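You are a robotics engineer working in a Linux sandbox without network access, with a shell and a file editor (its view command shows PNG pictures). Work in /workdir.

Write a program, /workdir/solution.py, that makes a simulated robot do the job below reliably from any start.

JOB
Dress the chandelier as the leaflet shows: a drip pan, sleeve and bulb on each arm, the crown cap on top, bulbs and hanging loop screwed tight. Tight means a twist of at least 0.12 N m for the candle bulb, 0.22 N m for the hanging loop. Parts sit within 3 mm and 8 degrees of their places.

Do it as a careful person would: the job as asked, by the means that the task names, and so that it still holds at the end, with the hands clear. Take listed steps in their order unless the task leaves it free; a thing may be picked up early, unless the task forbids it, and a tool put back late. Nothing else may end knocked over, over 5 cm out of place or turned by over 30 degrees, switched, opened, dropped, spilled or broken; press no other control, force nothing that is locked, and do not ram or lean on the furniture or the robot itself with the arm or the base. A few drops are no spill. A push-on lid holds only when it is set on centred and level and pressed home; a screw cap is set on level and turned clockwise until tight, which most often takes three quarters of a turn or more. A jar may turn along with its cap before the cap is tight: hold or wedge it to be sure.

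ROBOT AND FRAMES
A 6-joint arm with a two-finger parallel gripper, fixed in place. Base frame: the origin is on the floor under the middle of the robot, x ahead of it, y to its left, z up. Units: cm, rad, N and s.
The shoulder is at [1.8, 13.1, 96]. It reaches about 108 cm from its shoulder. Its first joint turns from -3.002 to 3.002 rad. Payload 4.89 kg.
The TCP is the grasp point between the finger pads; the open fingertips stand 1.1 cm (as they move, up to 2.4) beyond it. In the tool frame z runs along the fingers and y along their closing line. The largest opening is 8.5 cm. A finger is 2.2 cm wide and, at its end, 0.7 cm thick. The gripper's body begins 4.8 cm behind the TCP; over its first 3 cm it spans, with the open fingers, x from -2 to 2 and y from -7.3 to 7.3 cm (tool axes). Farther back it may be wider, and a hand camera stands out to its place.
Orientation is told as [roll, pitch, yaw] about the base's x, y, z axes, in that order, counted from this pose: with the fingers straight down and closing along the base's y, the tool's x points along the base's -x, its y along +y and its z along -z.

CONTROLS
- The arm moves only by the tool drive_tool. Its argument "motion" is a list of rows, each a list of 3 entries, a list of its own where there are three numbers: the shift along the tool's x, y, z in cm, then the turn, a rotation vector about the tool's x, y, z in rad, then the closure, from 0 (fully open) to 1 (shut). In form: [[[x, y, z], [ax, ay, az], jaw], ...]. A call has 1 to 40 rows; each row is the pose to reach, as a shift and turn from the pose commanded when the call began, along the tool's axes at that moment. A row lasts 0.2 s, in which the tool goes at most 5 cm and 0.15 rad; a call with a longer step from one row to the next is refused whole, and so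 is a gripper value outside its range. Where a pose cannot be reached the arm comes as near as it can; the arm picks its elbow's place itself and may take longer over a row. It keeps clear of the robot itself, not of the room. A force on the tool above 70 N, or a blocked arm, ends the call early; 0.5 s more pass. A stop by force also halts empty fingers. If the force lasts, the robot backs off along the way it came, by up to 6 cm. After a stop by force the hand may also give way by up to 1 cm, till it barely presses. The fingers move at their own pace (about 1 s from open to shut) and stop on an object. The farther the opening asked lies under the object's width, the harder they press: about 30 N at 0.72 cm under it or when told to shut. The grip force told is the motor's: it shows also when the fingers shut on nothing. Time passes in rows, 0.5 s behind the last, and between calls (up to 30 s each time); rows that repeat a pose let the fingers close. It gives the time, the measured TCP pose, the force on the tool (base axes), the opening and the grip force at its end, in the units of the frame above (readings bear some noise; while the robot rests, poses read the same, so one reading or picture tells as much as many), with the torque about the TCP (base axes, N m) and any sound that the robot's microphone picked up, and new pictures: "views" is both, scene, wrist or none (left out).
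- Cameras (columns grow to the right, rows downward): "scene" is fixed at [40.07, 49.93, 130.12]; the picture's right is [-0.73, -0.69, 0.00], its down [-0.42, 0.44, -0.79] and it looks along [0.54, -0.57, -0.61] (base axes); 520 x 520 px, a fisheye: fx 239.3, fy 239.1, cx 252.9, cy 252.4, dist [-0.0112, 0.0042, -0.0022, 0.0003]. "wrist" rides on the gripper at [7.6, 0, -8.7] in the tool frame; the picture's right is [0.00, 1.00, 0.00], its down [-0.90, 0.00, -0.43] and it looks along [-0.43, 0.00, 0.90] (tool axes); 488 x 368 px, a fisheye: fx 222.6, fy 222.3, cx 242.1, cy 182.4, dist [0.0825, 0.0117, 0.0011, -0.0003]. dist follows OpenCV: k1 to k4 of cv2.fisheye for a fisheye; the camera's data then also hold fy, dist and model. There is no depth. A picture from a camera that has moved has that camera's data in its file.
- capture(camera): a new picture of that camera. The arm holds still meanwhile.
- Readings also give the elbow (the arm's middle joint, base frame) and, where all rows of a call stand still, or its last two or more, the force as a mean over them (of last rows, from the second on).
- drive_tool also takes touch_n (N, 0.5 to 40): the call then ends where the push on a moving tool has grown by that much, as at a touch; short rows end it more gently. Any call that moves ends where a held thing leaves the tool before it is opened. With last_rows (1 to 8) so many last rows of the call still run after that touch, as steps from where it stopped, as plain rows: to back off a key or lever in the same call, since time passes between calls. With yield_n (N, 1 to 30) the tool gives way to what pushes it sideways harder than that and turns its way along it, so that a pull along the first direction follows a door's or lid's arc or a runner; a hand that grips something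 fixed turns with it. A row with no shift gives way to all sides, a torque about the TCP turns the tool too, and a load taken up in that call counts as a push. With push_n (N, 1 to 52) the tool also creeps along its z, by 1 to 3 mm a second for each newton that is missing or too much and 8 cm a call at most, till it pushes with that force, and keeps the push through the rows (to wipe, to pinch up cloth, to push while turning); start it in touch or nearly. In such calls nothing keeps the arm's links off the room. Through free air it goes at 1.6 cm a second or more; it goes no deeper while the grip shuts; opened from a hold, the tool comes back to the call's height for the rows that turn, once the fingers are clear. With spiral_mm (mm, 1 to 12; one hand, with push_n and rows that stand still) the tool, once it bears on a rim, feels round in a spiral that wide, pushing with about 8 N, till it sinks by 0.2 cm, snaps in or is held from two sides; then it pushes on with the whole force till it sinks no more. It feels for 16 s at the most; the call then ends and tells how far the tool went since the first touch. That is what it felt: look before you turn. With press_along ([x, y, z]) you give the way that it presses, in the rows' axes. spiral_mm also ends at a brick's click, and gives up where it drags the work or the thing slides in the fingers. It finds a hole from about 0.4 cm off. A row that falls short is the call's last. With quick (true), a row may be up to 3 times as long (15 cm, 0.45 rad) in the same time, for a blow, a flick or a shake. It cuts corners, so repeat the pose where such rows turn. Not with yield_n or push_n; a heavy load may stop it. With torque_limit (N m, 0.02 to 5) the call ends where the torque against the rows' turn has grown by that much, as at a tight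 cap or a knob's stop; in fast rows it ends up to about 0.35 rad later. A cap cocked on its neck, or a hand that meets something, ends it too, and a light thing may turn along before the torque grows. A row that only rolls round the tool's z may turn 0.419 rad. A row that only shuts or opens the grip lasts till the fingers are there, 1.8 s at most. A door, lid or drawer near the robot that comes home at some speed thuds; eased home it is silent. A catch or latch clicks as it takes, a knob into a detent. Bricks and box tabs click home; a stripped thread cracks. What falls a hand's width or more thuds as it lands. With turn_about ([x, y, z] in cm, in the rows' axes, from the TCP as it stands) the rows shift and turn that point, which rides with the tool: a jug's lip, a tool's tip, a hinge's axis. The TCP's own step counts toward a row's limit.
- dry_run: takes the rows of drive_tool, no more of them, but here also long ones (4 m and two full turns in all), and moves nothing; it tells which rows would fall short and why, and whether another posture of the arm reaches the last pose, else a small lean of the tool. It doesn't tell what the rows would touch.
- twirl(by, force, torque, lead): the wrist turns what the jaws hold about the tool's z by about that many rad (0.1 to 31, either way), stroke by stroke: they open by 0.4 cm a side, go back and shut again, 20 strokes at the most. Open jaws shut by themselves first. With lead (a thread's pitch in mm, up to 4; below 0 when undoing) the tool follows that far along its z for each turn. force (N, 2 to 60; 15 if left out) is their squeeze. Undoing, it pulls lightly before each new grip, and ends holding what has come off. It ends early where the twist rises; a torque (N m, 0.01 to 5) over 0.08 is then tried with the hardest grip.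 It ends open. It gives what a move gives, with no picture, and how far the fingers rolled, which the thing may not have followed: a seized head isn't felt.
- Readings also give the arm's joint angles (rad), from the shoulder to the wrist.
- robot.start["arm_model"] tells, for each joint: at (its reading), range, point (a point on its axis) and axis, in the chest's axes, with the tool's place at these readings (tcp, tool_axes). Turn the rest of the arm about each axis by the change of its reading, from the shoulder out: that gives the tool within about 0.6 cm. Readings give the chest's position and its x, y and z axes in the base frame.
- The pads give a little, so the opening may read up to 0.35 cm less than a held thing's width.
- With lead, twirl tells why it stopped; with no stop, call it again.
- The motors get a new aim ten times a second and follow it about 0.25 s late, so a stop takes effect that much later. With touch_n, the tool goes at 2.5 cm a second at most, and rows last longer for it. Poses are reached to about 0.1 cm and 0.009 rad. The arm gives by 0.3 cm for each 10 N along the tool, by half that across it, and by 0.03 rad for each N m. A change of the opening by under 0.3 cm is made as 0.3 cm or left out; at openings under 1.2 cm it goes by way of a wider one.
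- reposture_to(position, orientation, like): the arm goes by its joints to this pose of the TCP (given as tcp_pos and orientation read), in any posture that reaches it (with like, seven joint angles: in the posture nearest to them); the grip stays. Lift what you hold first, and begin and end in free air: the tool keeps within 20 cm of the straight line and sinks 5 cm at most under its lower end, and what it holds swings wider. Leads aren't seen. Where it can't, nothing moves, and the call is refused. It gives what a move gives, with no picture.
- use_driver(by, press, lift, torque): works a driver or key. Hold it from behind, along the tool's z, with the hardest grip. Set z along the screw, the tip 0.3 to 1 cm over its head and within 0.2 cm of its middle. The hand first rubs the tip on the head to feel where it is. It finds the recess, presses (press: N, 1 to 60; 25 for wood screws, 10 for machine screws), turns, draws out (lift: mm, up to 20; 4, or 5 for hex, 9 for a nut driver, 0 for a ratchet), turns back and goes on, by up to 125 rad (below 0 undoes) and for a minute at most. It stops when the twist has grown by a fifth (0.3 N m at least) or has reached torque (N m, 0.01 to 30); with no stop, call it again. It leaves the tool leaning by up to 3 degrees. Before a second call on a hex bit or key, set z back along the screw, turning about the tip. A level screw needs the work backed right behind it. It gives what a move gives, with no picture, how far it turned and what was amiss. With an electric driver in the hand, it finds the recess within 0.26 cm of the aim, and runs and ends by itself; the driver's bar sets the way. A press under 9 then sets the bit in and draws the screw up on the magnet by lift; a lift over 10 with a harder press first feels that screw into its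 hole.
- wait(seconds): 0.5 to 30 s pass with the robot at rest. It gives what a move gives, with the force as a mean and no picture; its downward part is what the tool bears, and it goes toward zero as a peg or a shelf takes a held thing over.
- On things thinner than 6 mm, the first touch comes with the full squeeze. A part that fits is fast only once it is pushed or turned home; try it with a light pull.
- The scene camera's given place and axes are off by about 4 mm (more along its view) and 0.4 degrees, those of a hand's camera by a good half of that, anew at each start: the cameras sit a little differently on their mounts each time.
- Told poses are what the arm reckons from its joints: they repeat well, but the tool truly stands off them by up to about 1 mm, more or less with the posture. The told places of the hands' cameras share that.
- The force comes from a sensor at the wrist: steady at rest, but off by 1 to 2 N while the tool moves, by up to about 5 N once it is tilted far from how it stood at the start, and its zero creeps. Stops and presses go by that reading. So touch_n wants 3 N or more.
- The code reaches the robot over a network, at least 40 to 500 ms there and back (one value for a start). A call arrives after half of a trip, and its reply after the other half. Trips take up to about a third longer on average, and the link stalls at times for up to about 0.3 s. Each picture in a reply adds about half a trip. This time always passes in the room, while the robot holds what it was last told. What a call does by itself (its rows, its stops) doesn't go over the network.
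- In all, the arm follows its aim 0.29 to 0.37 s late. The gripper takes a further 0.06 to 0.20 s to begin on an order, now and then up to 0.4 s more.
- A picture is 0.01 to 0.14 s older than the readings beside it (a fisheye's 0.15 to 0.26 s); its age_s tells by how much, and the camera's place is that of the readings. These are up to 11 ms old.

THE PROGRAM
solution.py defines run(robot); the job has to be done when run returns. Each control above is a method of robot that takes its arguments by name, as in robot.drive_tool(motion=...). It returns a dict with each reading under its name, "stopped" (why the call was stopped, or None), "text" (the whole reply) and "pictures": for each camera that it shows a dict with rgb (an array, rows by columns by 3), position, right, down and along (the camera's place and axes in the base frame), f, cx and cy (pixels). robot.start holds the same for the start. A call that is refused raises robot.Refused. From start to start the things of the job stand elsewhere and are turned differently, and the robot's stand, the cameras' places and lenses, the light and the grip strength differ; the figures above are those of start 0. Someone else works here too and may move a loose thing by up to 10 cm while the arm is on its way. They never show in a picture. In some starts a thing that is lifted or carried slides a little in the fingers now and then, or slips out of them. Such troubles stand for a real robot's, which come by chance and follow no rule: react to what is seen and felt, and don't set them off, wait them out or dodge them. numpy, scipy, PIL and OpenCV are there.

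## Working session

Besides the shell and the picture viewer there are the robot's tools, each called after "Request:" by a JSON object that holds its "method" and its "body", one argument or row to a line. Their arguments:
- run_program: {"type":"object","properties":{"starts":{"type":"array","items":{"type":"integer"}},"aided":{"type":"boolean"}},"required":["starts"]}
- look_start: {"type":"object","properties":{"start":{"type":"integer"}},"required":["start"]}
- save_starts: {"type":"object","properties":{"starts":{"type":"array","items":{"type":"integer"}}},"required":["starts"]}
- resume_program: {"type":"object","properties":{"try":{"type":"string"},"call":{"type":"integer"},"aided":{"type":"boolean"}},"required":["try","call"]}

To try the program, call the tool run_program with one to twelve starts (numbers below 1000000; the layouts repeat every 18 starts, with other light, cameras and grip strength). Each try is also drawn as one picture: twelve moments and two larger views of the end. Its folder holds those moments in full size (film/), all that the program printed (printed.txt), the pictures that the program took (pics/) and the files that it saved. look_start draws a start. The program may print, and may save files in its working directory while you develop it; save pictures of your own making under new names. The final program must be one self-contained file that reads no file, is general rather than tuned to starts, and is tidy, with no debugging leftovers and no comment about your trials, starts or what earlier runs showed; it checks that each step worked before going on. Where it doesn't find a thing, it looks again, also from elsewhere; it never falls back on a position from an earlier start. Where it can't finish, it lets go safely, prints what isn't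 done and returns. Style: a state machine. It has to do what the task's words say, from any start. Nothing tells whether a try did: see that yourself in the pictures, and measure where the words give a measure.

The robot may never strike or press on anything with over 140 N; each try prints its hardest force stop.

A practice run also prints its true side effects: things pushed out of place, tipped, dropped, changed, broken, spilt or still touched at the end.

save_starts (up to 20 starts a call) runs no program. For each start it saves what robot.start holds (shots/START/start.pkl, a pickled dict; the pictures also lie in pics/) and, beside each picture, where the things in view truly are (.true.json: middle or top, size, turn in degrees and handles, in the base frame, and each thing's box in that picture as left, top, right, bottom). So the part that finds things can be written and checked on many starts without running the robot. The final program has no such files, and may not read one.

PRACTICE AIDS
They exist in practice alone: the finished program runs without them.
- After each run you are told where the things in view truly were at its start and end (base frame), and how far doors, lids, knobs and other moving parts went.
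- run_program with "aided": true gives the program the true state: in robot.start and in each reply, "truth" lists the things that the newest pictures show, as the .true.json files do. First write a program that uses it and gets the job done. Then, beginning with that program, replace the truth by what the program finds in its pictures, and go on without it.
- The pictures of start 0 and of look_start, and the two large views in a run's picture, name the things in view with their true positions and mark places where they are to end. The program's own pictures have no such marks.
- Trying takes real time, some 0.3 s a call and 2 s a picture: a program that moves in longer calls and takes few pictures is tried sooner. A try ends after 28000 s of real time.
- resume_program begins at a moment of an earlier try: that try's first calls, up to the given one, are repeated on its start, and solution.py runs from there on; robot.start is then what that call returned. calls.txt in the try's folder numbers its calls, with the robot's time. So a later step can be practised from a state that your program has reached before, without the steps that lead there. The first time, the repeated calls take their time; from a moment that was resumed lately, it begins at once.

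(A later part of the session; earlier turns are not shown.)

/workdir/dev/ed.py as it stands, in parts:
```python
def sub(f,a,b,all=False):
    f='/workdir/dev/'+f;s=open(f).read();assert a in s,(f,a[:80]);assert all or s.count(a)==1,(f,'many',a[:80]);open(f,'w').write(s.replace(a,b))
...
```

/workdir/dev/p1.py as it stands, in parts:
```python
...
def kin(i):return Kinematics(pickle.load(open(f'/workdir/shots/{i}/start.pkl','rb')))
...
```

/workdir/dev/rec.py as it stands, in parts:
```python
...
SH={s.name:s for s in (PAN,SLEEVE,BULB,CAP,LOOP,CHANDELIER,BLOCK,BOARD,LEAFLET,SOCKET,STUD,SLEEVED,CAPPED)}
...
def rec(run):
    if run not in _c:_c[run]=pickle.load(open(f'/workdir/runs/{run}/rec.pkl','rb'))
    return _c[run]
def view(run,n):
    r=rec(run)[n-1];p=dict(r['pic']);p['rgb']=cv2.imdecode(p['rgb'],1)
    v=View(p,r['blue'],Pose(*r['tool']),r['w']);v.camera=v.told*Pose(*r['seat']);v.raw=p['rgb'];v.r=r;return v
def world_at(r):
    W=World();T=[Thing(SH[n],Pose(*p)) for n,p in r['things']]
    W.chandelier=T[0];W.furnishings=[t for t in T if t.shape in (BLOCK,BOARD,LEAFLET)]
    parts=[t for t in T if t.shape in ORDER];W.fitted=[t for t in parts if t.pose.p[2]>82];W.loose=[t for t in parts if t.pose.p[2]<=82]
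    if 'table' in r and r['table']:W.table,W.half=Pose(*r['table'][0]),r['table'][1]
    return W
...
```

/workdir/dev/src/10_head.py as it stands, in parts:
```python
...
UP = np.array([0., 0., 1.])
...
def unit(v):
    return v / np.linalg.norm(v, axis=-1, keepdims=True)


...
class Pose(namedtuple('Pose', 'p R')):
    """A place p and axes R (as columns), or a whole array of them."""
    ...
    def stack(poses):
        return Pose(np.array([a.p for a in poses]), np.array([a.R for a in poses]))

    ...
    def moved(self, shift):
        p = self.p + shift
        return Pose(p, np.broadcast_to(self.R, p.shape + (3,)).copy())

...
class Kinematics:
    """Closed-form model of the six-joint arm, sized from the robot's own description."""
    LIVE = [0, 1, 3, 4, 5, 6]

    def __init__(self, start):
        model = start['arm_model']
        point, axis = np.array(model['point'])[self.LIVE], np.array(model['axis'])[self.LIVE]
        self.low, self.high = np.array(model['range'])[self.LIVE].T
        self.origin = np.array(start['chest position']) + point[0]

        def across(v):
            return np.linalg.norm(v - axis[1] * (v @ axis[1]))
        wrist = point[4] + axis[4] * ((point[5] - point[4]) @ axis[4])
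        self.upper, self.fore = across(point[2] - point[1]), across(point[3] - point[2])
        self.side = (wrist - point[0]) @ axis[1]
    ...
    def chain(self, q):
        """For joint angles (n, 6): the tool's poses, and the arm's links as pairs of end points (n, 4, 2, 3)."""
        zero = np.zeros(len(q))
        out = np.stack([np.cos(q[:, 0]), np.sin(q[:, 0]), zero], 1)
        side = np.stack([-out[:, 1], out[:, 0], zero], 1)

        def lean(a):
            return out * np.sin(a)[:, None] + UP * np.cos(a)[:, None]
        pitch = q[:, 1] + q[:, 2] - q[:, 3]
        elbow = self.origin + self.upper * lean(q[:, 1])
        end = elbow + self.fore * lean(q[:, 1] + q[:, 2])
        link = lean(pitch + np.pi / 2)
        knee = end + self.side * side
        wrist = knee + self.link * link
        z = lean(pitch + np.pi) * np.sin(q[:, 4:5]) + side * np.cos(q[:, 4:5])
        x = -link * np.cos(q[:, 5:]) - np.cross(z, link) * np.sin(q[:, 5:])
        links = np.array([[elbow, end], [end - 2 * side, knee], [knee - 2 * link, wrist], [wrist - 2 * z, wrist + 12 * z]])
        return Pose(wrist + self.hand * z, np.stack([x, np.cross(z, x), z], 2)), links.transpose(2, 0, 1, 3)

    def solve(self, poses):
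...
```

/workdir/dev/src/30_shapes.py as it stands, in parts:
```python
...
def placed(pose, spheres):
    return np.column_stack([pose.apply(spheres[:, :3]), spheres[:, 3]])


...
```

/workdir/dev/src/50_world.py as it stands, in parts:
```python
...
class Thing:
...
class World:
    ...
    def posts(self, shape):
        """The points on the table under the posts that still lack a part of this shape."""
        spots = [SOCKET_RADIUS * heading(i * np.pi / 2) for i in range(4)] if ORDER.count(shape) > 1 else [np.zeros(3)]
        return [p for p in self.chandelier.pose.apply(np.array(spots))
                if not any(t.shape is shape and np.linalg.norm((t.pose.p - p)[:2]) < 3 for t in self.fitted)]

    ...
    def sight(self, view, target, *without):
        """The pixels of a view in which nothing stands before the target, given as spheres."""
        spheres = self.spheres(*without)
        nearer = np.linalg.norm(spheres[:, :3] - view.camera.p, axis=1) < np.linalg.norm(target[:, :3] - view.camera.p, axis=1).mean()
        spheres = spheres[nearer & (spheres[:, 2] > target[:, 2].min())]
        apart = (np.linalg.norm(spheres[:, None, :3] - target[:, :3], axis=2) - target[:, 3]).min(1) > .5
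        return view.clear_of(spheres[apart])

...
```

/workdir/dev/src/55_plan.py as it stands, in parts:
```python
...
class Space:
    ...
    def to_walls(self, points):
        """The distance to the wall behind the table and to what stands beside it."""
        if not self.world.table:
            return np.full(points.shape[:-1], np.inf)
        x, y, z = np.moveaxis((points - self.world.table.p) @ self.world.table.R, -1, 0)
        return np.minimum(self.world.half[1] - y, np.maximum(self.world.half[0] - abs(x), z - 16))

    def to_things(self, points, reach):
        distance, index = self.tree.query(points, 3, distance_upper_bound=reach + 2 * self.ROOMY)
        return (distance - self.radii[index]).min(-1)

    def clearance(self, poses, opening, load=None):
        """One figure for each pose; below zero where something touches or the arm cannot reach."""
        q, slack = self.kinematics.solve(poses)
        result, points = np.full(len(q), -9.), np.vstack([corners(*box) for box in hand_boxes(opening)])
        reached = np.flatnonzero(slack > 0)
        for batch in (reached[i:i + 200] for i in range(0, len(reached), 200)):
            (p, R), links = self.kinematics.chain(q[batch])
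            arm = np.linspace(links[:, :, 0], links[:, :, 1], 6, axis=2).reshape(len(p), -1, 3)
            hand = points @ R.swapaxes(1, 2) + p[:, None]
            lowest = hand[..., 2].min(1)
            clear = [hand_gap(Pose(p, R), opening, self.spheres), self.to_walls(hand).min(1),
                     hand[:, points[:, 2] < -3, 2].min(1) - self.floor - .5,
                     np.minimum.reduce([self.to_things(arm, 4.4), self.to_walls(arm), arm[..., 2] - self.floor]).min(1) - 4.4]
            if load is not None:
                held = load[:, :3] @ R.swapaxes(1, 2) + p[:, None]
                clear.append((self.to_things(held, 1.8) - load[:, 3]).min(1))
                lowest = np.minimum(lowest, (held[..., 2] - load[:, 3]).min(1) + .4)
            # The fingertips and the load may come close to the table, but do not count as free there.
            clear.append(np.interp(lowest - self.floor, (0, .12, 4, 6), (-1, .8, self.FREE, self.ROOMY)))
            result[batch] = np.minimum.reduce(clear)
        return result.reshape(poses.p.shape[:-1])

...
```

```bash
cd /workdir/dev; for f in ed.py mis.py rec.py inhand.py h1.py lib.py p0.py p1.py p4.py par.sh; do echo "#### $f"; cat $f; done; ls ../runs | tail -30
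```

```text
#### ed.py
def sub(f,a,b,all=False):
    f='/workdir/dev/'+f;s=open(f).read();assert a in s,(f,a[:80]);assert all or s.count(a)==1,(f,'many',a[:80]);open(f,'w').write(s.replace(a,b))
def between(f,a,b,new):
    f='/workdir/dev/'+f;s=open(f).read();i=s.index(a);j=s.index(b,i+1) if b else len(s);open(f,'w').write(s[:i]+new+s[j:])
#### mis.py
import sys,re
# usage: mis.py run before [which]  -> lines before each mishap
run=sys.argv[1];n=int(sys.argv[2]);which=eval(sys.argv[3]) if len(sys.argv)>3 else None
L=open(f'/workdir/runs/{run}/log.txt').read().split('\n')
def short(l):
    l=re.sub(r' +',' ',l).replace('[ ','[').replace(' ]',']').replace('candle ','').replace('drip ','').replace('hanging ','').replace('crown ','')
    l=re.sub(r' T \[[^]]*\]','',l);return l[:170]
k=0
for i,l in enumerate(L):
    if l.startswith('!!'):
        if which is None or k in which:print(f'--- {run} mishap {k} line {i}');print('\n'.join(short(x) for x in L[max(0,i-n):i+1]))
        k+=1
#### rec.py
from lib import *
SH={s.name:s for s in (PAN,SLEEVE,BULB,CAP,LOOP,CHANDELIER,BLOCK,BOARD,LEAFLET,SOCKET,STUD,SLEEVED,CAPPED)}
_c={}
def rec(run):
    if run not in _c:_c[run]=pickle.load(open(f'/workdir/runs/{run}/rec.pkl','rb'))
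    return _c[run]
def view(run,n):
    r=rec(run)[n-1];p=dict(r['pic']);p['rgb']=cv2.imdecode(p['rgb'],1)
    v=View(p,r['blue'],Pose(*r['tool']),r['w']);v.camera=v.told*Pose(*r['seat']);v.raw=p['rgb'];v.r=r;return v
def world_at(r):
    W=World();T=[Thing(SH[n],Pose(*p)) for n,p in r['things']]
    W.chandelier=T[0];W.furnishings=[t for t in T if t.shape in (BLOCK,BOARD,LEAFLET)]
    parts=[t for t in T if t.shape in ORDER];W.fitted=[t for t in parts if t.pose.p[2]>82];W.loose=[t for t in parts if t.pose.p[2]<=82]
    if 'table' in r and r['table']:W.table,W.half=Pose(*r['table'][0]),r['table'][1]
    return W
def shown(run,n,k=1.4,things=False):
    v=view(run,n);it=[(SH[s],Pose(*b),(0,0,255)) for s,a,b in v.r['fits']][:2]
    if things:it+=[(SH[s],Pose(*p),(0,255,0)) for s,p in v.r['things']]
    return draw(v,it,k=k)
if __name__=='__main__':
    L=eval(sys.argv[1]);k=float(sys.argv[2]) if len(sys.argv)>2 else 1.
    mont([shown(r,n,k) for r,n in L],'m.png',2 if k>1.1 else 3,1,[f'{r[4:]} {n}' for r,n in L])
#### inhand.py
import sys,re,glob
import numpy as np
for f in sorted(glob.glob(f'/workdir/runs/{sys.argv[1]}*/log.txt')):
    L=open(f).read().split('\n');o=[]
    for i,l in enumerate(L):
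        if l.startswith('== align'):
            m=re.search(r'pic(\d+) \w+ (\w+) match (\S+) seen (\S+).* (\d+) d=\[(.*)\]',L[i+1])
            if m:
                d=np.linalg.norm(np.array(m[6].split(),float));o.append(f"{m[2][0]}{m[1]}:{m[3][1:]}"+(f'(d{d:.2f},t{m[5]})' if d>.27 or int(m[5])>2 else ''))
    print(f.split('/')[3],' '.join(o))
#### h1.py
from rec import *
import os
rng=np.random.default_rng(0);runs=[os.path.basename(r) for r in sorted(glob.glob('/workdir/runs/021_*'))]
res={}
for k in eval(sys.argv[1]):
  if k>=len(runs):continue
  run=runs[k];o=[]
  for n,r in enumerate(rec(run),1):
    if r['state']!='align':continue
    v=view(run,n);s=SH[r['fits'][0][0]];pose=Pose(*r['fits'][0][1]);T=v.tool;t0=time.time()
    f=fit_in_hand(s,pose,v);e=[]
    for _ in range(3):
        p=pose.turned(turn(T.R[:,1]*rng.normal()*.1),T.p).moved(T.R@(rng.normal()*.35,0,rng.normal()*.4))
        g=fit_in_hand(s,p,v);e.append(np.linalg.norm(g.pose.p-f.pose.p))
    o.append(f"{s.name.split()[1][0]}{n} {f.match:.2f} {np.linalg.norm(f.pose.p-pose.p):.2f}|"+','.join(f'{x:.1f}'.lstrip('0') for x in e))
  print(run[4:],'  '.join(o),f'{(time.time()-t0)/4:.1f}s')
#### lib.py
import glob,pickle,sys,time
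sys.path.insert(0,'/workdir/dev')
for f in sorted(glob.glob('/workdir/dev/src/*.py')):exec(compile(open(f).read(),f,'exec'))
from truth import truth
from mont import mont
np.set_printoptions(precision=3,suppress=True,linewidth=220)
def load(path,skip=0):
    S=pickle.load(open(path,'rb'))[skip:];V=[];blue=None
    for s in S:
        v=View(s,blue,Pose(s['tcp'],s['R']) if 'scene' not in str(s['tag']) else None,s.get('w',8.5));v.raw=s['rgb'];v.tag=s['tag'];V.append(v)
        if v.tool is not None:blue=v.blue
    return V
def survey(i):return load(f'/workdir/data/survey{i}.pkl',2)
def draw(v,items=(),spheres=None,k=2,mask=None):
    im=cv2.resize(v.raw[:,:,::-1],None,fx=k,fy=k,interpolation=cv2.INTER_CUBIC)
    if mask is not None:im[cv2.resize(mask,None,fx=k,fy=k,interpolation=cv2.INTER_NEAREST)==0,2]=110
    for shape,pose,col in items:
        p=v.outline(shape,pose)[0]
        for u in np.rint((v.pixels(p)+.5)*k-.5).astype(int):
            if 0<=u[0]<im.shape[1] and 0<=u[1]<im.shape[0]:im[u[1],u[0]]=col
    if spheres is not None:
        for s in spheres:
            u=(v.pixels(s[:3])+.5)*k-.5;cv2.circle(im,(int(u[0]*16),int(u[1]*16)),int(16*k*s[3]*v.focal[0]/np.linalg.norm(s[:3]-v.camera.p)),(0,255,0),1,cv2.LINE_AA,4)
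    return im

KIND={'pan':PAN,'sleeve':SLEEVE,'cap':CAP,'bulb':BULB,'loop':LOOP}
def rect(v,o,u,w,ur,wr,res=.03,grid=1):
    a,b=np.meshgrid(np.arange(*ur,res),np.arange(wr[1],wr[0],-res))
    im=cv2.remap(v.raw[:,:,::-1].copy(),v.pixels(o+a[...,None]*u+b[...,None]*w).astype(np.float32),None,cv2.INTER_CUBIC)
    f=lambda x,y:(int(round((x-ur[0])/res)),int(round((wr[1]-y)/res)))
    for x in np.arange(math.ceil(ur[0]),ur[1],grid):
        for y in np.arange(math.ceil(wr[0]),wr[1],grid):cv2.circle(im,f(x,y),1,(0,0,255) if x%5==0 or y%5==0 else (0,255,255),-1)
    return im,f
MID={'drip pan':.8,'candle sleeve':3.55,'candle bulb':4.85,'crown cap':.75,'hanging loop':3.}

def world_of(i):
    V=survey(i);W=World();assert W.find_chandelier(V)
    f,seat=calibrate(W.chandelier.pose,V);W.chandelier.pose=f.pose;W.find_furnishings(V)
    return V,W,W.find_parts(V)
#### p0.py
from lib import *
SH={s.name:s for s in (PAN,SLEEVE,BULB,CAP,LOOP,CHANDELIER,BLOCK,BOARD,LEAFLET)}
def world_pkl(i):
    c,f,l,t,h=pickle.load(open(f'/workdir/data/world{i}.pkl','rb'));W=World()
    g=lambda ts:[Thing(SH[n],Pose(p,R)) for n,p,R in ts]
    W.chandelier=g(c)[0];W.furnishings=g(f);W.loose=g(l);W.table=Pose(*t);W.half=h
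    if i==10:W.loose.append(Thing(SLEEVE,Pose(np.array([59.8,-1.1,74.]),np.eye(3))))
    if i==14:W.loose.append(Thing(SLEEVE,Pose(np.array([78.1,3.,75.15]),np.eye(3))))
    return W
def top(W,k=4.4,extra=None):
    im=np.full((int(80*k),int(128*k),3),255,np.uint8);T=W.table.inverse()
    f=lambda p:(int((p[0]+64)*k*16),int((40-p[1])*k*16))
    cv2.rectangle(im,f((-60,-35)),f((60,35)),(220,190,160),-1,8,4)
    col={PAN:(40,90,140),SLEEVE:(0,160,0),BULB:(255,255,255),CAP:(0,0,255),LOOP:(255,0,255),CHANDELIER:(0,0,0),BLOCK:(100,170,210),BOARD:(130,200,240),LEAFLET:(180,180,180)}
    for t in W.furnishings+W.loose+W.fitted+[W.chandelier]:
        for s in placed(T,t.spheres):cv2.circle(im,f(s),int(s[3]*k*16),col[t.shape],-1,cv2.LINE_AA,4)
    for r in (60,80,90):cv2.circle(im,f(T.apply(np.array([6,0,74.]))),int(r*k*16),(0,200,255),1,cv2.LINE_AA,4)
    return im
if __name__=='__main__':
    mont([top(world_pkl(i)) for i in range(18)],'m.png',3,1)
#### p1.py
from p0 import *
def kin(i):return Kinematics(pickle.load(open(f'/workdir/shots/{i}/start.pkl','rb')))
def sim(i):
    W=world_pkl(i);P=Planner(kin(i),W);t0=time.time();o=f'{i}:'
    for shape in ORDER:
        c=[t for t in W.loose if t.shape is shape]
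        ps=[p for p in (P.fetch(t) for t in c) if p] or [p for p in (P.fetch(t,True) for t in c) if p]
        if not ps:
            t=c[0];o+=f" [{shape.name.split()[1]} NONE picks={len(P.picks(t,fine=True))} at {t.middle.round(0)}]";spot=W.posts(shape)[0]
        else:
            p=min(ps,key=lambda p:p.cost);t=p.thing;d=P.deliveries(t,p.pose.inverse()*p.part,p.grip.width,W.posts(shape))[0];spot=d.spot
            e,l=P.leave(p);r=P.space(t).route(l[-1],d.look,p.grip.width,placed(p.pose.inverse(),t.spheres))
            o+=f" {shape.name.split()[1][0]}{p.pitch:.0f}/{p.cost:.1f}"+('' if r else 'NOROUTE')
        W.loose.remove(t);t.pose=Pose(spot+UP*MOUNTS[shape].home,np.eye(3));W.fitted.append(t)
    print(o,f'{time.time()-t0:.0f}s',flush=True)
if __name__=='__main__':
    for i in eval(sys.argv[1]):sim(i)
#### p4.py
from p1 import *
for i in eval(sys.argv[1]):
    W=world_pkl(i);P=Planner(kin(i),W);t0=time.time();o=f'{i}:'
    for t in sorted(W.loose,key=lambda t:ORDER.index(t.shape)):
        O=P.outlook(t);p=O.fetch(t);n=t.shape.name.split()[1][0]
        if p:o+=f" {n}{p.pitch:.0f}/{p.cost:.1f}";continue
        f=lambda p:f"{p.grip.frame.p[2]},{p.pitch:.0f}/{p.cost:.1f}" if p else 'NONE'
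        o+=f" [{n}{t.middle[:2].round()} now {f(P.fetch(t,True))} later {f(O.fetch(t,True))}]"
    print(o,f'{time.time()-t0:.0f}s',flush=True)
#### par.sh
#!/bin/bash
export OMP_NUM_THREADS=1 OPENBLAS_NUM_THREADS=1
timeout 560 python3 $1 "${2:-range(0,18,2)}" > o1.txt 2>&1 & timeout 560 python3 $1 "${3:-range(1,18,2)}" > o2.txt 2>&1; wait; cat o1.txt o2.txt
014_start1
014_start2
014_start3
014_start4
014_start5
014_start6
014_start7
014_start8
015_start10
015_start11
015_start12
015_start13
015_start14
015_start15
015_start16
015_start17
015_start9
016_start11
017_start11
018_start11
019_start11
020_start11
021_start1
021_start11
021_start13
021_start2
021_start7
021_start9
022_start13
023_start7
```

```bash
cd /workdir/dev; python3 mis.py 021_start2 3 | head -30; grep -n "slipped" ../runs/021_start13/log.txt; python3 mis.py 021_start13 16 [0] ; grep -h SOUND ../runs/021_*/log.txt | sort | uniq -c; for r in ../runs/021_*; do grep -c '#' $r/log.txt; tail -1 $r/calls.txt | cut -c1-150; done
```

```text
--- 021_start2 mishap 0 line 342
 fit pic62 bulb match 0.44 seen 2.99 at [75.19 -18.79 94.57] moved [0.02 -0.05 0.16] [-0.3 -0.2 0.] T[75.2, -18.7, 94.4] -111.0 0 d=[0.01 0.09 -0.17]
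 fit pic62 bulb match 0.44 seen 2.99 at [75.19 -18.8 94.6] moved [0.03 -0.06 -0.3] [-0.5 -0.3 0.] T[75.2, -18.7, 94.4] -111.0 0 d=[0.01 0.1 -0.2]
 fit pic62 bulb match 0.37 seen 2.86 at [75.2 -18.79 94.87] moved [0.03 -0.02 -0.53] [-0.1 -0.2 -0.] T[75.2, -18.7, 94.4] -111.0 0 d=[0. 0.09 -0.47]
!! MISHAP check Mishap('the bulb does not sit on its post')
--- 021_start2 mishap 1 line 399
 fit pic82 bulb match 0.40 seen 3.02 at [47.17 -18.76 94.54] moved [-0.02 0.03 0.13] [0. 0.1 0.] T[47.2, -18.7, 94.4] -89.0 0 d=[0.03 0.06 -0.14]
 fit pic82 bulb match 0.41 seen 2.96 at [47.19 -18.76 94.59] moved [0. 0.01 -0.31] [-0.2 0. 0.] T[47.2, -18.7, 94.4] -89.0 0 d=[0.01 0.06 -0.19]
 fit pic82 bulb match 0.32 seen 2.88 at [47.15 -18.77 95.02] moved [-0.06 0.03 -0.38] [0.2 0.3 0.] T[47.2, -18.7, 94.4] -89.0 0 d=[0.05 0.07 -0.62]
!! MISHAP check Mishap('the bulb does not sit on its post')
--- 021_start2 mishap 2 line 646
 #537 n2 [46.09 -22.49 106.74] e [0.16 -0.2 -0.02] [-3 1 13] F [0.1 0.3 -0.8] w 5.29 0.0 
 #538 n8 [46.12 -22.5 99.76] e [0.19 -0.21 0.] [-1 1 13] F [-0.5 0.4 0.1] w 5.29 0.2 
 fit pic113 bulb match 0.33 seen 1.00 at [47.14 -18.86 94.51] moved [-0.06 -0.06 0.02] [0. -0.1 -0.] T[47.2, -18.7, 94.4] -89.0 0 d=[0.06 0.16 -0.11]
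!! MISHAP approach Mishap('the bulb is no longer where it was')
--- 021_start2 mishap 3 line 670
 #573 n15 [32.93 -32.18 109.12] e [-0.06 0. 0.12] [-2 6 -4] F [0.3 -1. -0.3] w 8.51 0.1 
 #575 n15 [16.83 -40.45 109.09] e [-0.03 0.13 0.09] [1 3 -5] F [1. -0.4 -0.8] w 8.51 0.1 
 #577 n15 [3.6 -41.77 109.19] e [4.9 -0.4 0.19] [0 0 112] F [0.3 -0.8 -0.6] w 8.51 0.2 
!! MISHAP survey Mishap('the arm fell short')
--- 021_start13 mishap 0 line 87
== approach call 71 clock 218.9 pan fitted 0 
 pick aside=False cost 0.6 h 1.3 w 5.55 pitch 0 open 7.3 at [82.75 41.44 74.96]
 #72 n3 [68.79 -49.42 82.59] e [-0.18 -0.07 -0.1] [1 6 -3] F [0.7 0.9 0.4] w 7.36 0.1 
 #73 n6 [68.83 -49.48 89.56] e [-0.14 -0.13 -0.13] [1 6 -3] F [0.7 1.3 -0.1] w 7.36 0.0 
 #74 n35 [85.67 6.4 98.78] e [0.17 -0.18 0.02] [0 2 -5] F [0.2 0.5 0.1] w 7.36 0.1 
 #75 n20 [76.04 37.47 103.83] e [0.33 -0.17 0.1] [3 2 -7] F [0.7 0.9 -0.1] w 7.36 0.0 
 #76 n18 [83.08 41.23 81.81] e [0.33 -0.21 0.08] [3 1 -9] F [0.3 0.6 0.2] w 7.36 0.0 
 fit pic23 pan match 0.84 seen 1.00 at [82.86 41.56 74.8] moved [0.11 0.12 0.] [-0. -0. 0.] T[82.8, 41.3, 74.8] 151.0 0 d=[-0.06 -0.26 -0.]
 #78 n18 touch_ [82.85 41.61 76.25] e [-0.01 0.05 0.02] [4 2 0] F [0.6 1. -0.1] w 7.36 0.0 
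== grip call 78 clock 244.5 pan fitted 0 
 fit pic24 pan match 0.66 seen 1.00 at [82.76 41.46 74.8] moved [-0.1 -0.11 0.] [0. -0. 0.] T[82.8, 41.3, 74.8] 151.0 0 d=[0.04 -0.16 -0.]
 #80 n3 touch_ [82.75 41.39 76.25] e [-0.01 -0.07 0.01] [-2 -4 0] F [0.3 1. 0.2] w 7.36 0.0 
 #81 n3 [82.75 41.4 76.26] e [-0.01 -0.06 0.02] [-2 -4 0] F [0.4 0.6 0.1] w 5.47 17.4 
 #82 n14 touch_ [82.75 41.44 82.36] e [-0.01 -0.02 0.02] [-2 -4 0] F [0.6 0.5 -1.] w 5.47 17.0 
== carry call 82 clock 251.3 pan fitted 0 
 #83 n25 [85.39 33.41 86.14] e [-2.21 20.15 -8.6] [-2 -1 -247] F [0.4 0.7 -0.4] w 5.12 0.0 row 8: the held thing left the tool; the commanded
!! MISHAP carry Mishap('stopped in row 8: the held thing left the tool; the commanded pose is now the measured one')
711
833 2728.9 s drive_tool
687
917 2759.3 s capture
195
278 792.0 s drive_tool
447
577 1887.9 s drive_tool
277
387 1141.3 s drive_tool
246
348 984.3 s drive_tool
```

```bash
cd /workdir/dev; python3 -c "
from p1 import *
k=kin(0);print(k.upper,k.fore,k.side,k.link,k.hand,k.origin,k.low,k.high)
"; cat ../runs/021_start*/log.txt | grep -o '[0-9] [a-z][a-z ,:;]*$' | cut -c3- | sort | uniq -c | sort -rn | head -20; ls ../runs/021_start13
```

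```text
42.49815834352442 39.20109544143027 13.401898000000003 9.998964678703404 24.205024076485905 [ 6.01 -0.01 96.  ] [-2.967 -1.658  0.035 -1.152 -2.967 -3.054] [2.967 1.955 2.862 4.765 2.967 3.054]
      4 tilt nan
calls.txt
film
film.png
log.txt
pics
printed.txt
rec.pkl
solution.py
```

```bash
cd /workdir/dev; cp -r src src_021; cat > e2.py <<'E'
from ed import *
sub('src/10_head.py','''        """For joint angles (n, 6): the tool's poses, and the arm's links as pairs of end points (n, 4, 2, 3)."""''',
'''        """For joint angles (n, 6): the tool's poses, and the centres (n, m, 3) of the spheres that enclose the arm."""''')
sub('src/10_head.py','''        links = np.array([[elbow, end], [end - 2 * side, knee], [knee - 2 * link, wrist], [wrist - 2 * z, wrist + 12 * z]])
        return Pose(wrist + self.hand * z, np.stack([x, np.cross(z, x), z], 2)), links.transpose(2, 0, 1, 3)
''','''        links = [((self.origin + elbow) / 2 + 13.8 * side, elbow + 13.8 * side), (elbow + 10 * side, elbow + 4 * side),
                 (elbow + .6 * side, end + .6 * side + 1.4 * unit(end - elbow)), (end, knee),
                 (knee - 3.5 * link, wrist), (wrist - 3.5 * z, wrist + 12 * z)]
        centres = np.hstack([np.linspace(a, b, count, axis=1) for (a, b), (count, _) in zip(links, self.LINKS)])
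        return Pose(wrist + self.hand * z, np.stack([x, np.cross(z, x), z], 2)), centres
''')
sub('src/10_head.py','''    LIVE = [0, 1, 3, 4, 5, 6]
''','''    LIVE = [0, 1, 3, 4, 5, 6]
    # The number and radius of the spheres along upper arm, elbow, forearm and the three wrist housings.
    LINKS = [(6, 7.), (2, 7.), (13, 6.4), (5, 4.7), (6, 4.7), (6, 4.5)]
    RADII = np.concatenate([[radius] * count for count, radius in LINKS])
''')
sub('src/55_plan.py','''            (p, R), links = self.kinematics.chain(q[batch])
            arm = np.linspace(links[:, :, 0], links[:, :, 1], 6, axis=2).reshape(len(p), -1, 3)
''','''            (p, R), arm = self.kinematics.chain(q[batch])
''')
sub('src/55_plan.py','''                     np.minimum.reduce([self.to_things(arm, 4.4), self.to_walls(arm), arm[..., 2] - self.floor]).min(1) - 4.4]
''','''                     (np.minimum.reduce([self.to_things(arm, 7.), self.to_walls(arm), arm[..., 2] - self.floor])
                      - Kinematics.RADII).min(1)]
''')
E
python3 e2.py; ./par.sh p4.py
```

```text
0: p10/1.2 p0/0.6 p0/0.6 p0/0.6 s10/0.2 s10/0.2 s10/0.2 s10/0.2 [b[ 52. -18.] now 0.7,94/5.4 later 0.7,96/5.4] [b[77. -9.] now 0.7,100/1.2 later 0.7,110/1.3] [b[88.  2.] now 5.15,100/0.9 later 0.7,110/1.3] b40/0.4 c0/0.8 l80/1.7 7s
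2: p0/1.3 [p[ 72. -14.] now 1.3,-47/4.7 later 1.3,-48/4.7] p0/0.6 p0/0.6 s10/0.2 s10/0.2 s40/0.9 s10/0.2 b50/0.4 [b[ 67. -29.] now 5.15,120/1.2 later 5.15,110/2.6] [b[ 57. -32.] now 0.7,110/1.3 later 0.7,120/1.5] b50/0.4 c0/0.8 l80/1.8 10s
4: p0/0.6 p0/0.6 p0/0.6 p0/0.8 s10/0.2 s10/0.2 s40/0.3 s10/0.2 b50/0.4 b50/0.4 b80/2.8 [b[ 42. -37.] now 5.15,100/0.9 later 5.15,120/1.2] c0/0.8 [l[ 55. -42.] now 3.9,0/1.7 later 3.9,-19/5.0] 8s
6: p0/0.6 p0/0.6 p10/1.2 p0/0.6 s10/0.2 s10/0.2 s10/0.2 s10/0.2 b77/2.5 b50/1.2 [b[ 52. -83.] now 7.2,104/4.9 later 7.2,125/5.1] b50/1.0 c25/3.1 [l[ 69. -63.] now NONE later NONE] 13s
8: p0/0.6 p-10/1.8 p0/0.6 p-47/3.4 s10/0.2 s10/0.2 s20/0.8 s10/0.2 b70/1.0 b50/0.4 b60/0.7 [b[ 58. -38.] now 0.7,120/1.5 later 0.7,120/1.5] c0/0.8 [l[ 67. -32.] now 3.9,-18/4.9 later 3.9,-19/5.2] 12s
10: p0/0.6 p0/0.6 p0/0.6 p0/0.6 s10/0.2 s40/0.8 s50/0.9 s10/0.2 b60/0.7 b70/2.8 b50/0.4 b87/2.7 c0/0.8 l60/2.4 2s
12: p-10/1.2 p40/2.3 p10/1.2 [p[ 93. -58.] now NONE later NONE] s10/0.2 s10/0.2 s10/0.2 s10/0.2 b60/0.7 [b[ 70. -44.] now 5.15,75/2.3 later 7.2,79/4.7] [b[ 50. -63.] now 5.15,110/1.0 later 5.15,120/1.2] [b[ 40. -34.] now 0.7,90/1.3 later 0.7,90/1.3] c-4/2.6 l80/1.7 13s
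14: p-20/1.6 p-10/1.2 p0/0.6 p-20/1.6 s40/0.3 [s[ 92. -19.] now NONE later NONE] s40/0.4 s40/0.3 [b[ 76. -26.] now 7.2,41/4.8 later 7.2,39/4.9] b78/3.8 [b[ 78. -16.] now 0.7,60/5.6 later 0.7,60/5.6] b50/1.6 c-10/1.7 [l[ 86. -55.] now 0.7,120/0.9 later 0.7,120/0.9] 22s
16: p0/0.6 p0/0.6 p30/2.0 p-30/2.1 s10/0.2 s10/0.3 s40/0.3 s10/0.2 b50/0.4 b40/2.8 b80/2.4 [b[ 65. -47.] now 5.15,110/1.0 later 5.15,99/2.8] c0/0.8 l90/2.1 6s
1: p0/0.6 p0/0.6 p0/0.6 p30/2.0 s40/0.3 s10/0.2 s10/0.2 s10/0.2 b60/0.7 [b[ 53. -25.] now 0.7,90/1.6 later 5.15,90/1.1] [b[ 66. -44.] now 5.15,90/2.9 later 0.7,134/2.6] b70/1.4 c0/0.8 [l[ 49. -40.] now 0.7,90/0.5 later 0.7,110/0.7] 9s
3: p0/0.6 p0/0.6 p-10/1.2 p10/1.2 s10/0.2 s50/1.0 s10/0.2 s10/0.2 b88/4.1 b80/2.8 [b[55. 10.] now 5.15,100/0.9 later 5.15,110/1.0] b60/1.3 c29/3.4 l90/2.6 5s
5: p-20/2.2 p0/0.6 p20/1.9 p0/0.6 s50/1.1 s10/0.2 s40/0.3 s20/0.3 b81/3.8 b50/0.4 b-50/1.6 [b[61.  4.] now 0.7,80/2.8 later 5.15,101/2.6] [c[82.  5.] now 0.7,10/2.7 later 0.7,-30/5.1] l80/1.8 9s
7: p0/0.6 p0/0.6 p-30/2.0 p10/1.2 s10/0.2 s10/0.2 s40/0.3 s10/0.2 b50/0.4 b50/0.4 b71/2.6 [b[ 82. -50.] now 5.15,-86/2.3 later NONE] [c[ 72. -60.] now 0.7,0/2.0 later NONE] l-80/3.5 8s
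9: p0/0.6 p0/0.6 p0/0.6 p0/0.6 s10/0.2 s10/0.2 s10/0.2 s10/0.2 [b[50. 27.] now 5.15,100/0.9 later 5.15,110/1.0] [b[63. 58.] now 5.15,100/1.6 later 5.15,-117/4.3] b50/0.4 b70/1.0 c0/0.8 l68/2.5 6s
11: p0/0.6 p0/0.6 p0/0.6 p-10/1.8 s10/0.2 s10/0.2 s30/0.9 s10/0.2 b50/0.4 b80/1.8 b50/0.4 b59/2.4 c0/0.8 l90/2.5 4s
13: p0/0.6 p0/0.6 p0/0.6 p0/0.6 s10/0.2 s40/0.3 s40/0.3 s10/0.2 b60/0.7 b80/2.1 [b[ 63. -11.] now 0.7,100/1.2 later 0.7,110/1.3] b40/0.4 c15/2.1 [l[91. -5.] now 3.9,-10/2.6 later 3.9,-6/5.1] 6s
15: p-20/1.9 p0/0.6 p-10/1.6 p10/1.2 s10/0.2 s10/0.2 s10/0.2 s10/0.2 [b[ 67. -50.] now 0.7,110/4.6 later 0.7,75/4.1] b33/3.9 b72/3.0 [b[ 44. -78.] now 3.2,90/1.2 later 3.2,90/1.2] c-20/2.5 [l[ 48. -56.] now 3.9,-16/4.7 later 3.9,-21/6.0] 19s
17: p0/0.6 p0/0.6 p0/1.6 p0/0.6 s10/0.2 s10/0.2 s-60/1.7 s10/0.2 b50/0.4 b50/0.4 b70/1.0 [b[ 47. -62.] now 0.7,-120/9.8 later NONE] c0/0.8 l80/1.7 10s
```

```bash
cd /workdir/dev; cat > c1.py <<'E'
from rec import *
import os
runs=[os.path.basename(r) for r in sorted(glob.glob('/workdir/runs/021_*'))]
def mop(W,thing,views,rise,con):
    pose = thing.pose.moved(UP * rise)
    masks = [W.sight(view, placed(pose, thing.shape.spheres), thing) for view in views]
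    return fit(thing.shape, pose, views, masks, (.08, .08, .2, .02, .02, .2 if thing.shape is LOOP else 1e-4),contrast=con)
for k in eval(sys.argv[1]):
  if k>=len(runs):continue
  run=runs[k];o=[];R=rec(run)
  for n,r in enumerate(R,1):
    if r['state']!='check' or R[n-2]['state']=='check' or not r['fits']:continue
    v=view(run,n);W=world_at(r);s=SH[r['fits'][0][0]];pose=Pose(*r['fits'][0][1])
    t=min((t for t in W.fitted if t.shape is s),key=lambda t:np.linalg.norm(t.pose.p-pose.p))
    a=mop(W,t,[v],0,None);b=mop(W,t,[v],0,ANY_CONTRAST);c=mop(W,t,[v],1.,ANY_CONTRAST)
    neg=''
    em=W.posts(s)
    if em:
        W.fitted.remove(t);u=[Thing(s,Pose(p*(1,1,0)+UP*t.pose.p[2],np.eye(3))) for p in em];f=[mop(W,x,[v],0,ANY_CONTRAST) for x in u];f=[x.match for x in f if x.seen>.3]
        if f:neg=f' n{max(f):.2f}'
    o.append(f"{s.name.split()[1][0]}{n} {a.match:.2f}>{b.match:.2f} s{b.seen:.1f} dz{b.pose.p[2]-t.pose.p[2]:.1f} up:{c.match:.2f},{c.pose.p[2]-t.pose.p[2]:.1f}{neg}".replace('0.','.'))
  print(run[4:],' | '.join(o))
E
./par.sh c1.py
```

```text
start1 p30 .92>.79 s.8 dz-.0 up:.43,1.0 n.32 | p34 .71>.73 s.8 dz-.1 up:.56,1.1 n.32 | p38 .90>.78 s.8 dz-.2 up:.40,.8 n.18 | p42 .72>.84 s.8 dz-.1 up:.48,1.0 | s46 .90>.94 s1.0 dz.1 up:.63,1.0 | s50 .70>.84 s.8 dz-.1 up:.71,1.1 n.29 | s54 .81>.88 s1.0 dz.0 up:.57,.9 | s58 .91>.94 s1.0 dz.0 up:.52,1.0 | b77 .42>.79 s1.0 dz.1 up:.38,.6 n.56 | b83 .91>.91 s1.0 dz.1 up:.32,.9 n.16 | b87 .34>.82 s1.0 dz.1 up:.36,.8 n.17 | b93 .90>.91 s1.0 dz.1 up:.90,.4 n.15 | b97 .70>.85 s1.0 dz.1 up:.40,1.0 | b100 .88>.89 s1.0 dz.1 up:.34,.9 | b105 .30>.64 s1.0 dz.1 up:.28,.8 | b111 .77>.88 s1.0 dz.1 up:.38,.8 | c115 .84>.90 s1.0 dz.1 up:.49,.8 | l119 .53>.70 s1.0 dz-.1 up:.27,.8 | l122 .78>.90 s1.0 dz-.0 up:.40,1.0
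start13 p40 .61>.60 s.8 dz.2 up:.56,.9 n.18 | p44 .84>.74 s.8 dz-.1 up:.42,1.1 | p48 .88>.79 s.8 dz-.1 up:.40,1.1 | p52 .87>.75 s.8 dz-.1 up:.43,1.1 | s56 .94>.95 s1.0 dz.1 up:.59,1.0 n.14
start7 p24 .90>.82 s.8 dz-.2 up:.41,.9 n.08 | p28 .74>.71 s.8 dz.0 up:.44,1.1 | p32 .84>.69 s.8 dz-.2 up:.48,1.1 n.17 | p36 .88>.77 s1.0 dz-.3 up:.60,.4 | s40 .93>.94 s1.0 dz.1 up:.67,.8 n.36 | s44 .51>.70 s.8 dz-.1 up:.50,.9 | s48 .74>.80 s1.0 dz.0 up:.55,1.0 n.18 | s52 .90>.94 s1.0 dz.1 up:.56,1.0 | b56 .14>.54 s1.0 dz.0 up:.20,.7 n.01 | b73 .27>.74 s1.0 dz.1 up:.27,1.0 n.11
start11 p22 .91>.83 s.8 dz-.0 up:.50,1.0 n.25 | p26 .89>.78 s.8 dz-.0 up:.43,1.1 n.18 | p30 .89>.75 s.8 dz-.2 up:.31,.9 | p34 .85>.72 s.8 dz-.1 up:.40,.9 | s38 .85>.91 s1.0 dz.1 up:.56,.9 n.31 | s42 .72>.85 s1.0 dz.1 up:.63,1.1 | s46 .85>.80 s1.0 dz.1 up:.58,1.1 n.09 | s50 .90>.94 s1.0 dz.0 up:.57,1.1 | b54 .50>.76 s1.0 dz.1 up:.29,.8 | b57 .70>.86 s1.0 dz.2 up:.83,.4 n.23 | b61 .46>.77 s1.0 dz.1 up:.31,.9 n.02 | b64 .86>.89 s1.0 dz.1 up:.31,.9 n.22 | b68 .29>.74 s1.0 dz.0 up:.36,.6 n.20 | b74 .90>.92 s1.0 dz.1 up:.35,.8 | b78 .55>.80 s1.0 dz.1 up:.26,.9 | b81 .86>.89 s1.0 dz.1 up:.29,.8 | c85 .78>.87 s1.0 dz.1 up:.31,.8 | l89 .42>.68 s1.0 dz-.1 up:.29,.9
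start2 p27 .84>.76 s.8 dz-.3 up:.48,1.2 n.06 | p31 .75>.75 s.8 dz-.1 up:.40,.9 n.37 | p35 .89>.80 s.8 dz-.3 up:.52,1.0 n.13 | p39 .88>.78 s.8 dz.1 up:.45,.8 | s43 .91>.94 s1.0 dz.1 up:.61,1.1 | s47 .95>.95 s1.0 dz.1 up:.54,.9 | s51 .74>.83 s.8 dz-.1 up:.61,1.1 n.15 | s55 .90>.95 s1.0 dz.1 up:.60,1.0 | b59 .36>.72 s1.0 dz.2 up:.36,.8 n.43 | b79 .20>.70 s1.0 dz.1 up:.31,.8 n.16 | b99 .38>.67 s1.0 dz.1 up:.34,.8 | b105 .88>.90 s1.0 dz.2 up:.34,1.0 | b109 .51>.77 s1.0 dz.0 up:.23,.6 | b112 .69>.79 s1.0 dz.2 up:.33,.8
start9 p56 .91>.87 s.8 dz.0 up:.42,.8 n.13 | p60 .90>.72 s.8 dz.0 up:.47,1.1 | p79 .75>.76 s.8 dz-.1 up:.44,1.1 n.08 | p83 .86>.80 s.8 dz-.2 up:.50,1.0 | s87 .90>.94 s1.0 dz.0 up:.56,1.1 n.24 | s91 .76>.92 s1.0 dz.1 up:.70,.7 | s95 .65>.75 s1.0 dz-.1 up:.62,.8 | s99 .77>.79 s1.0 dz-.1 up:.57,.9
```

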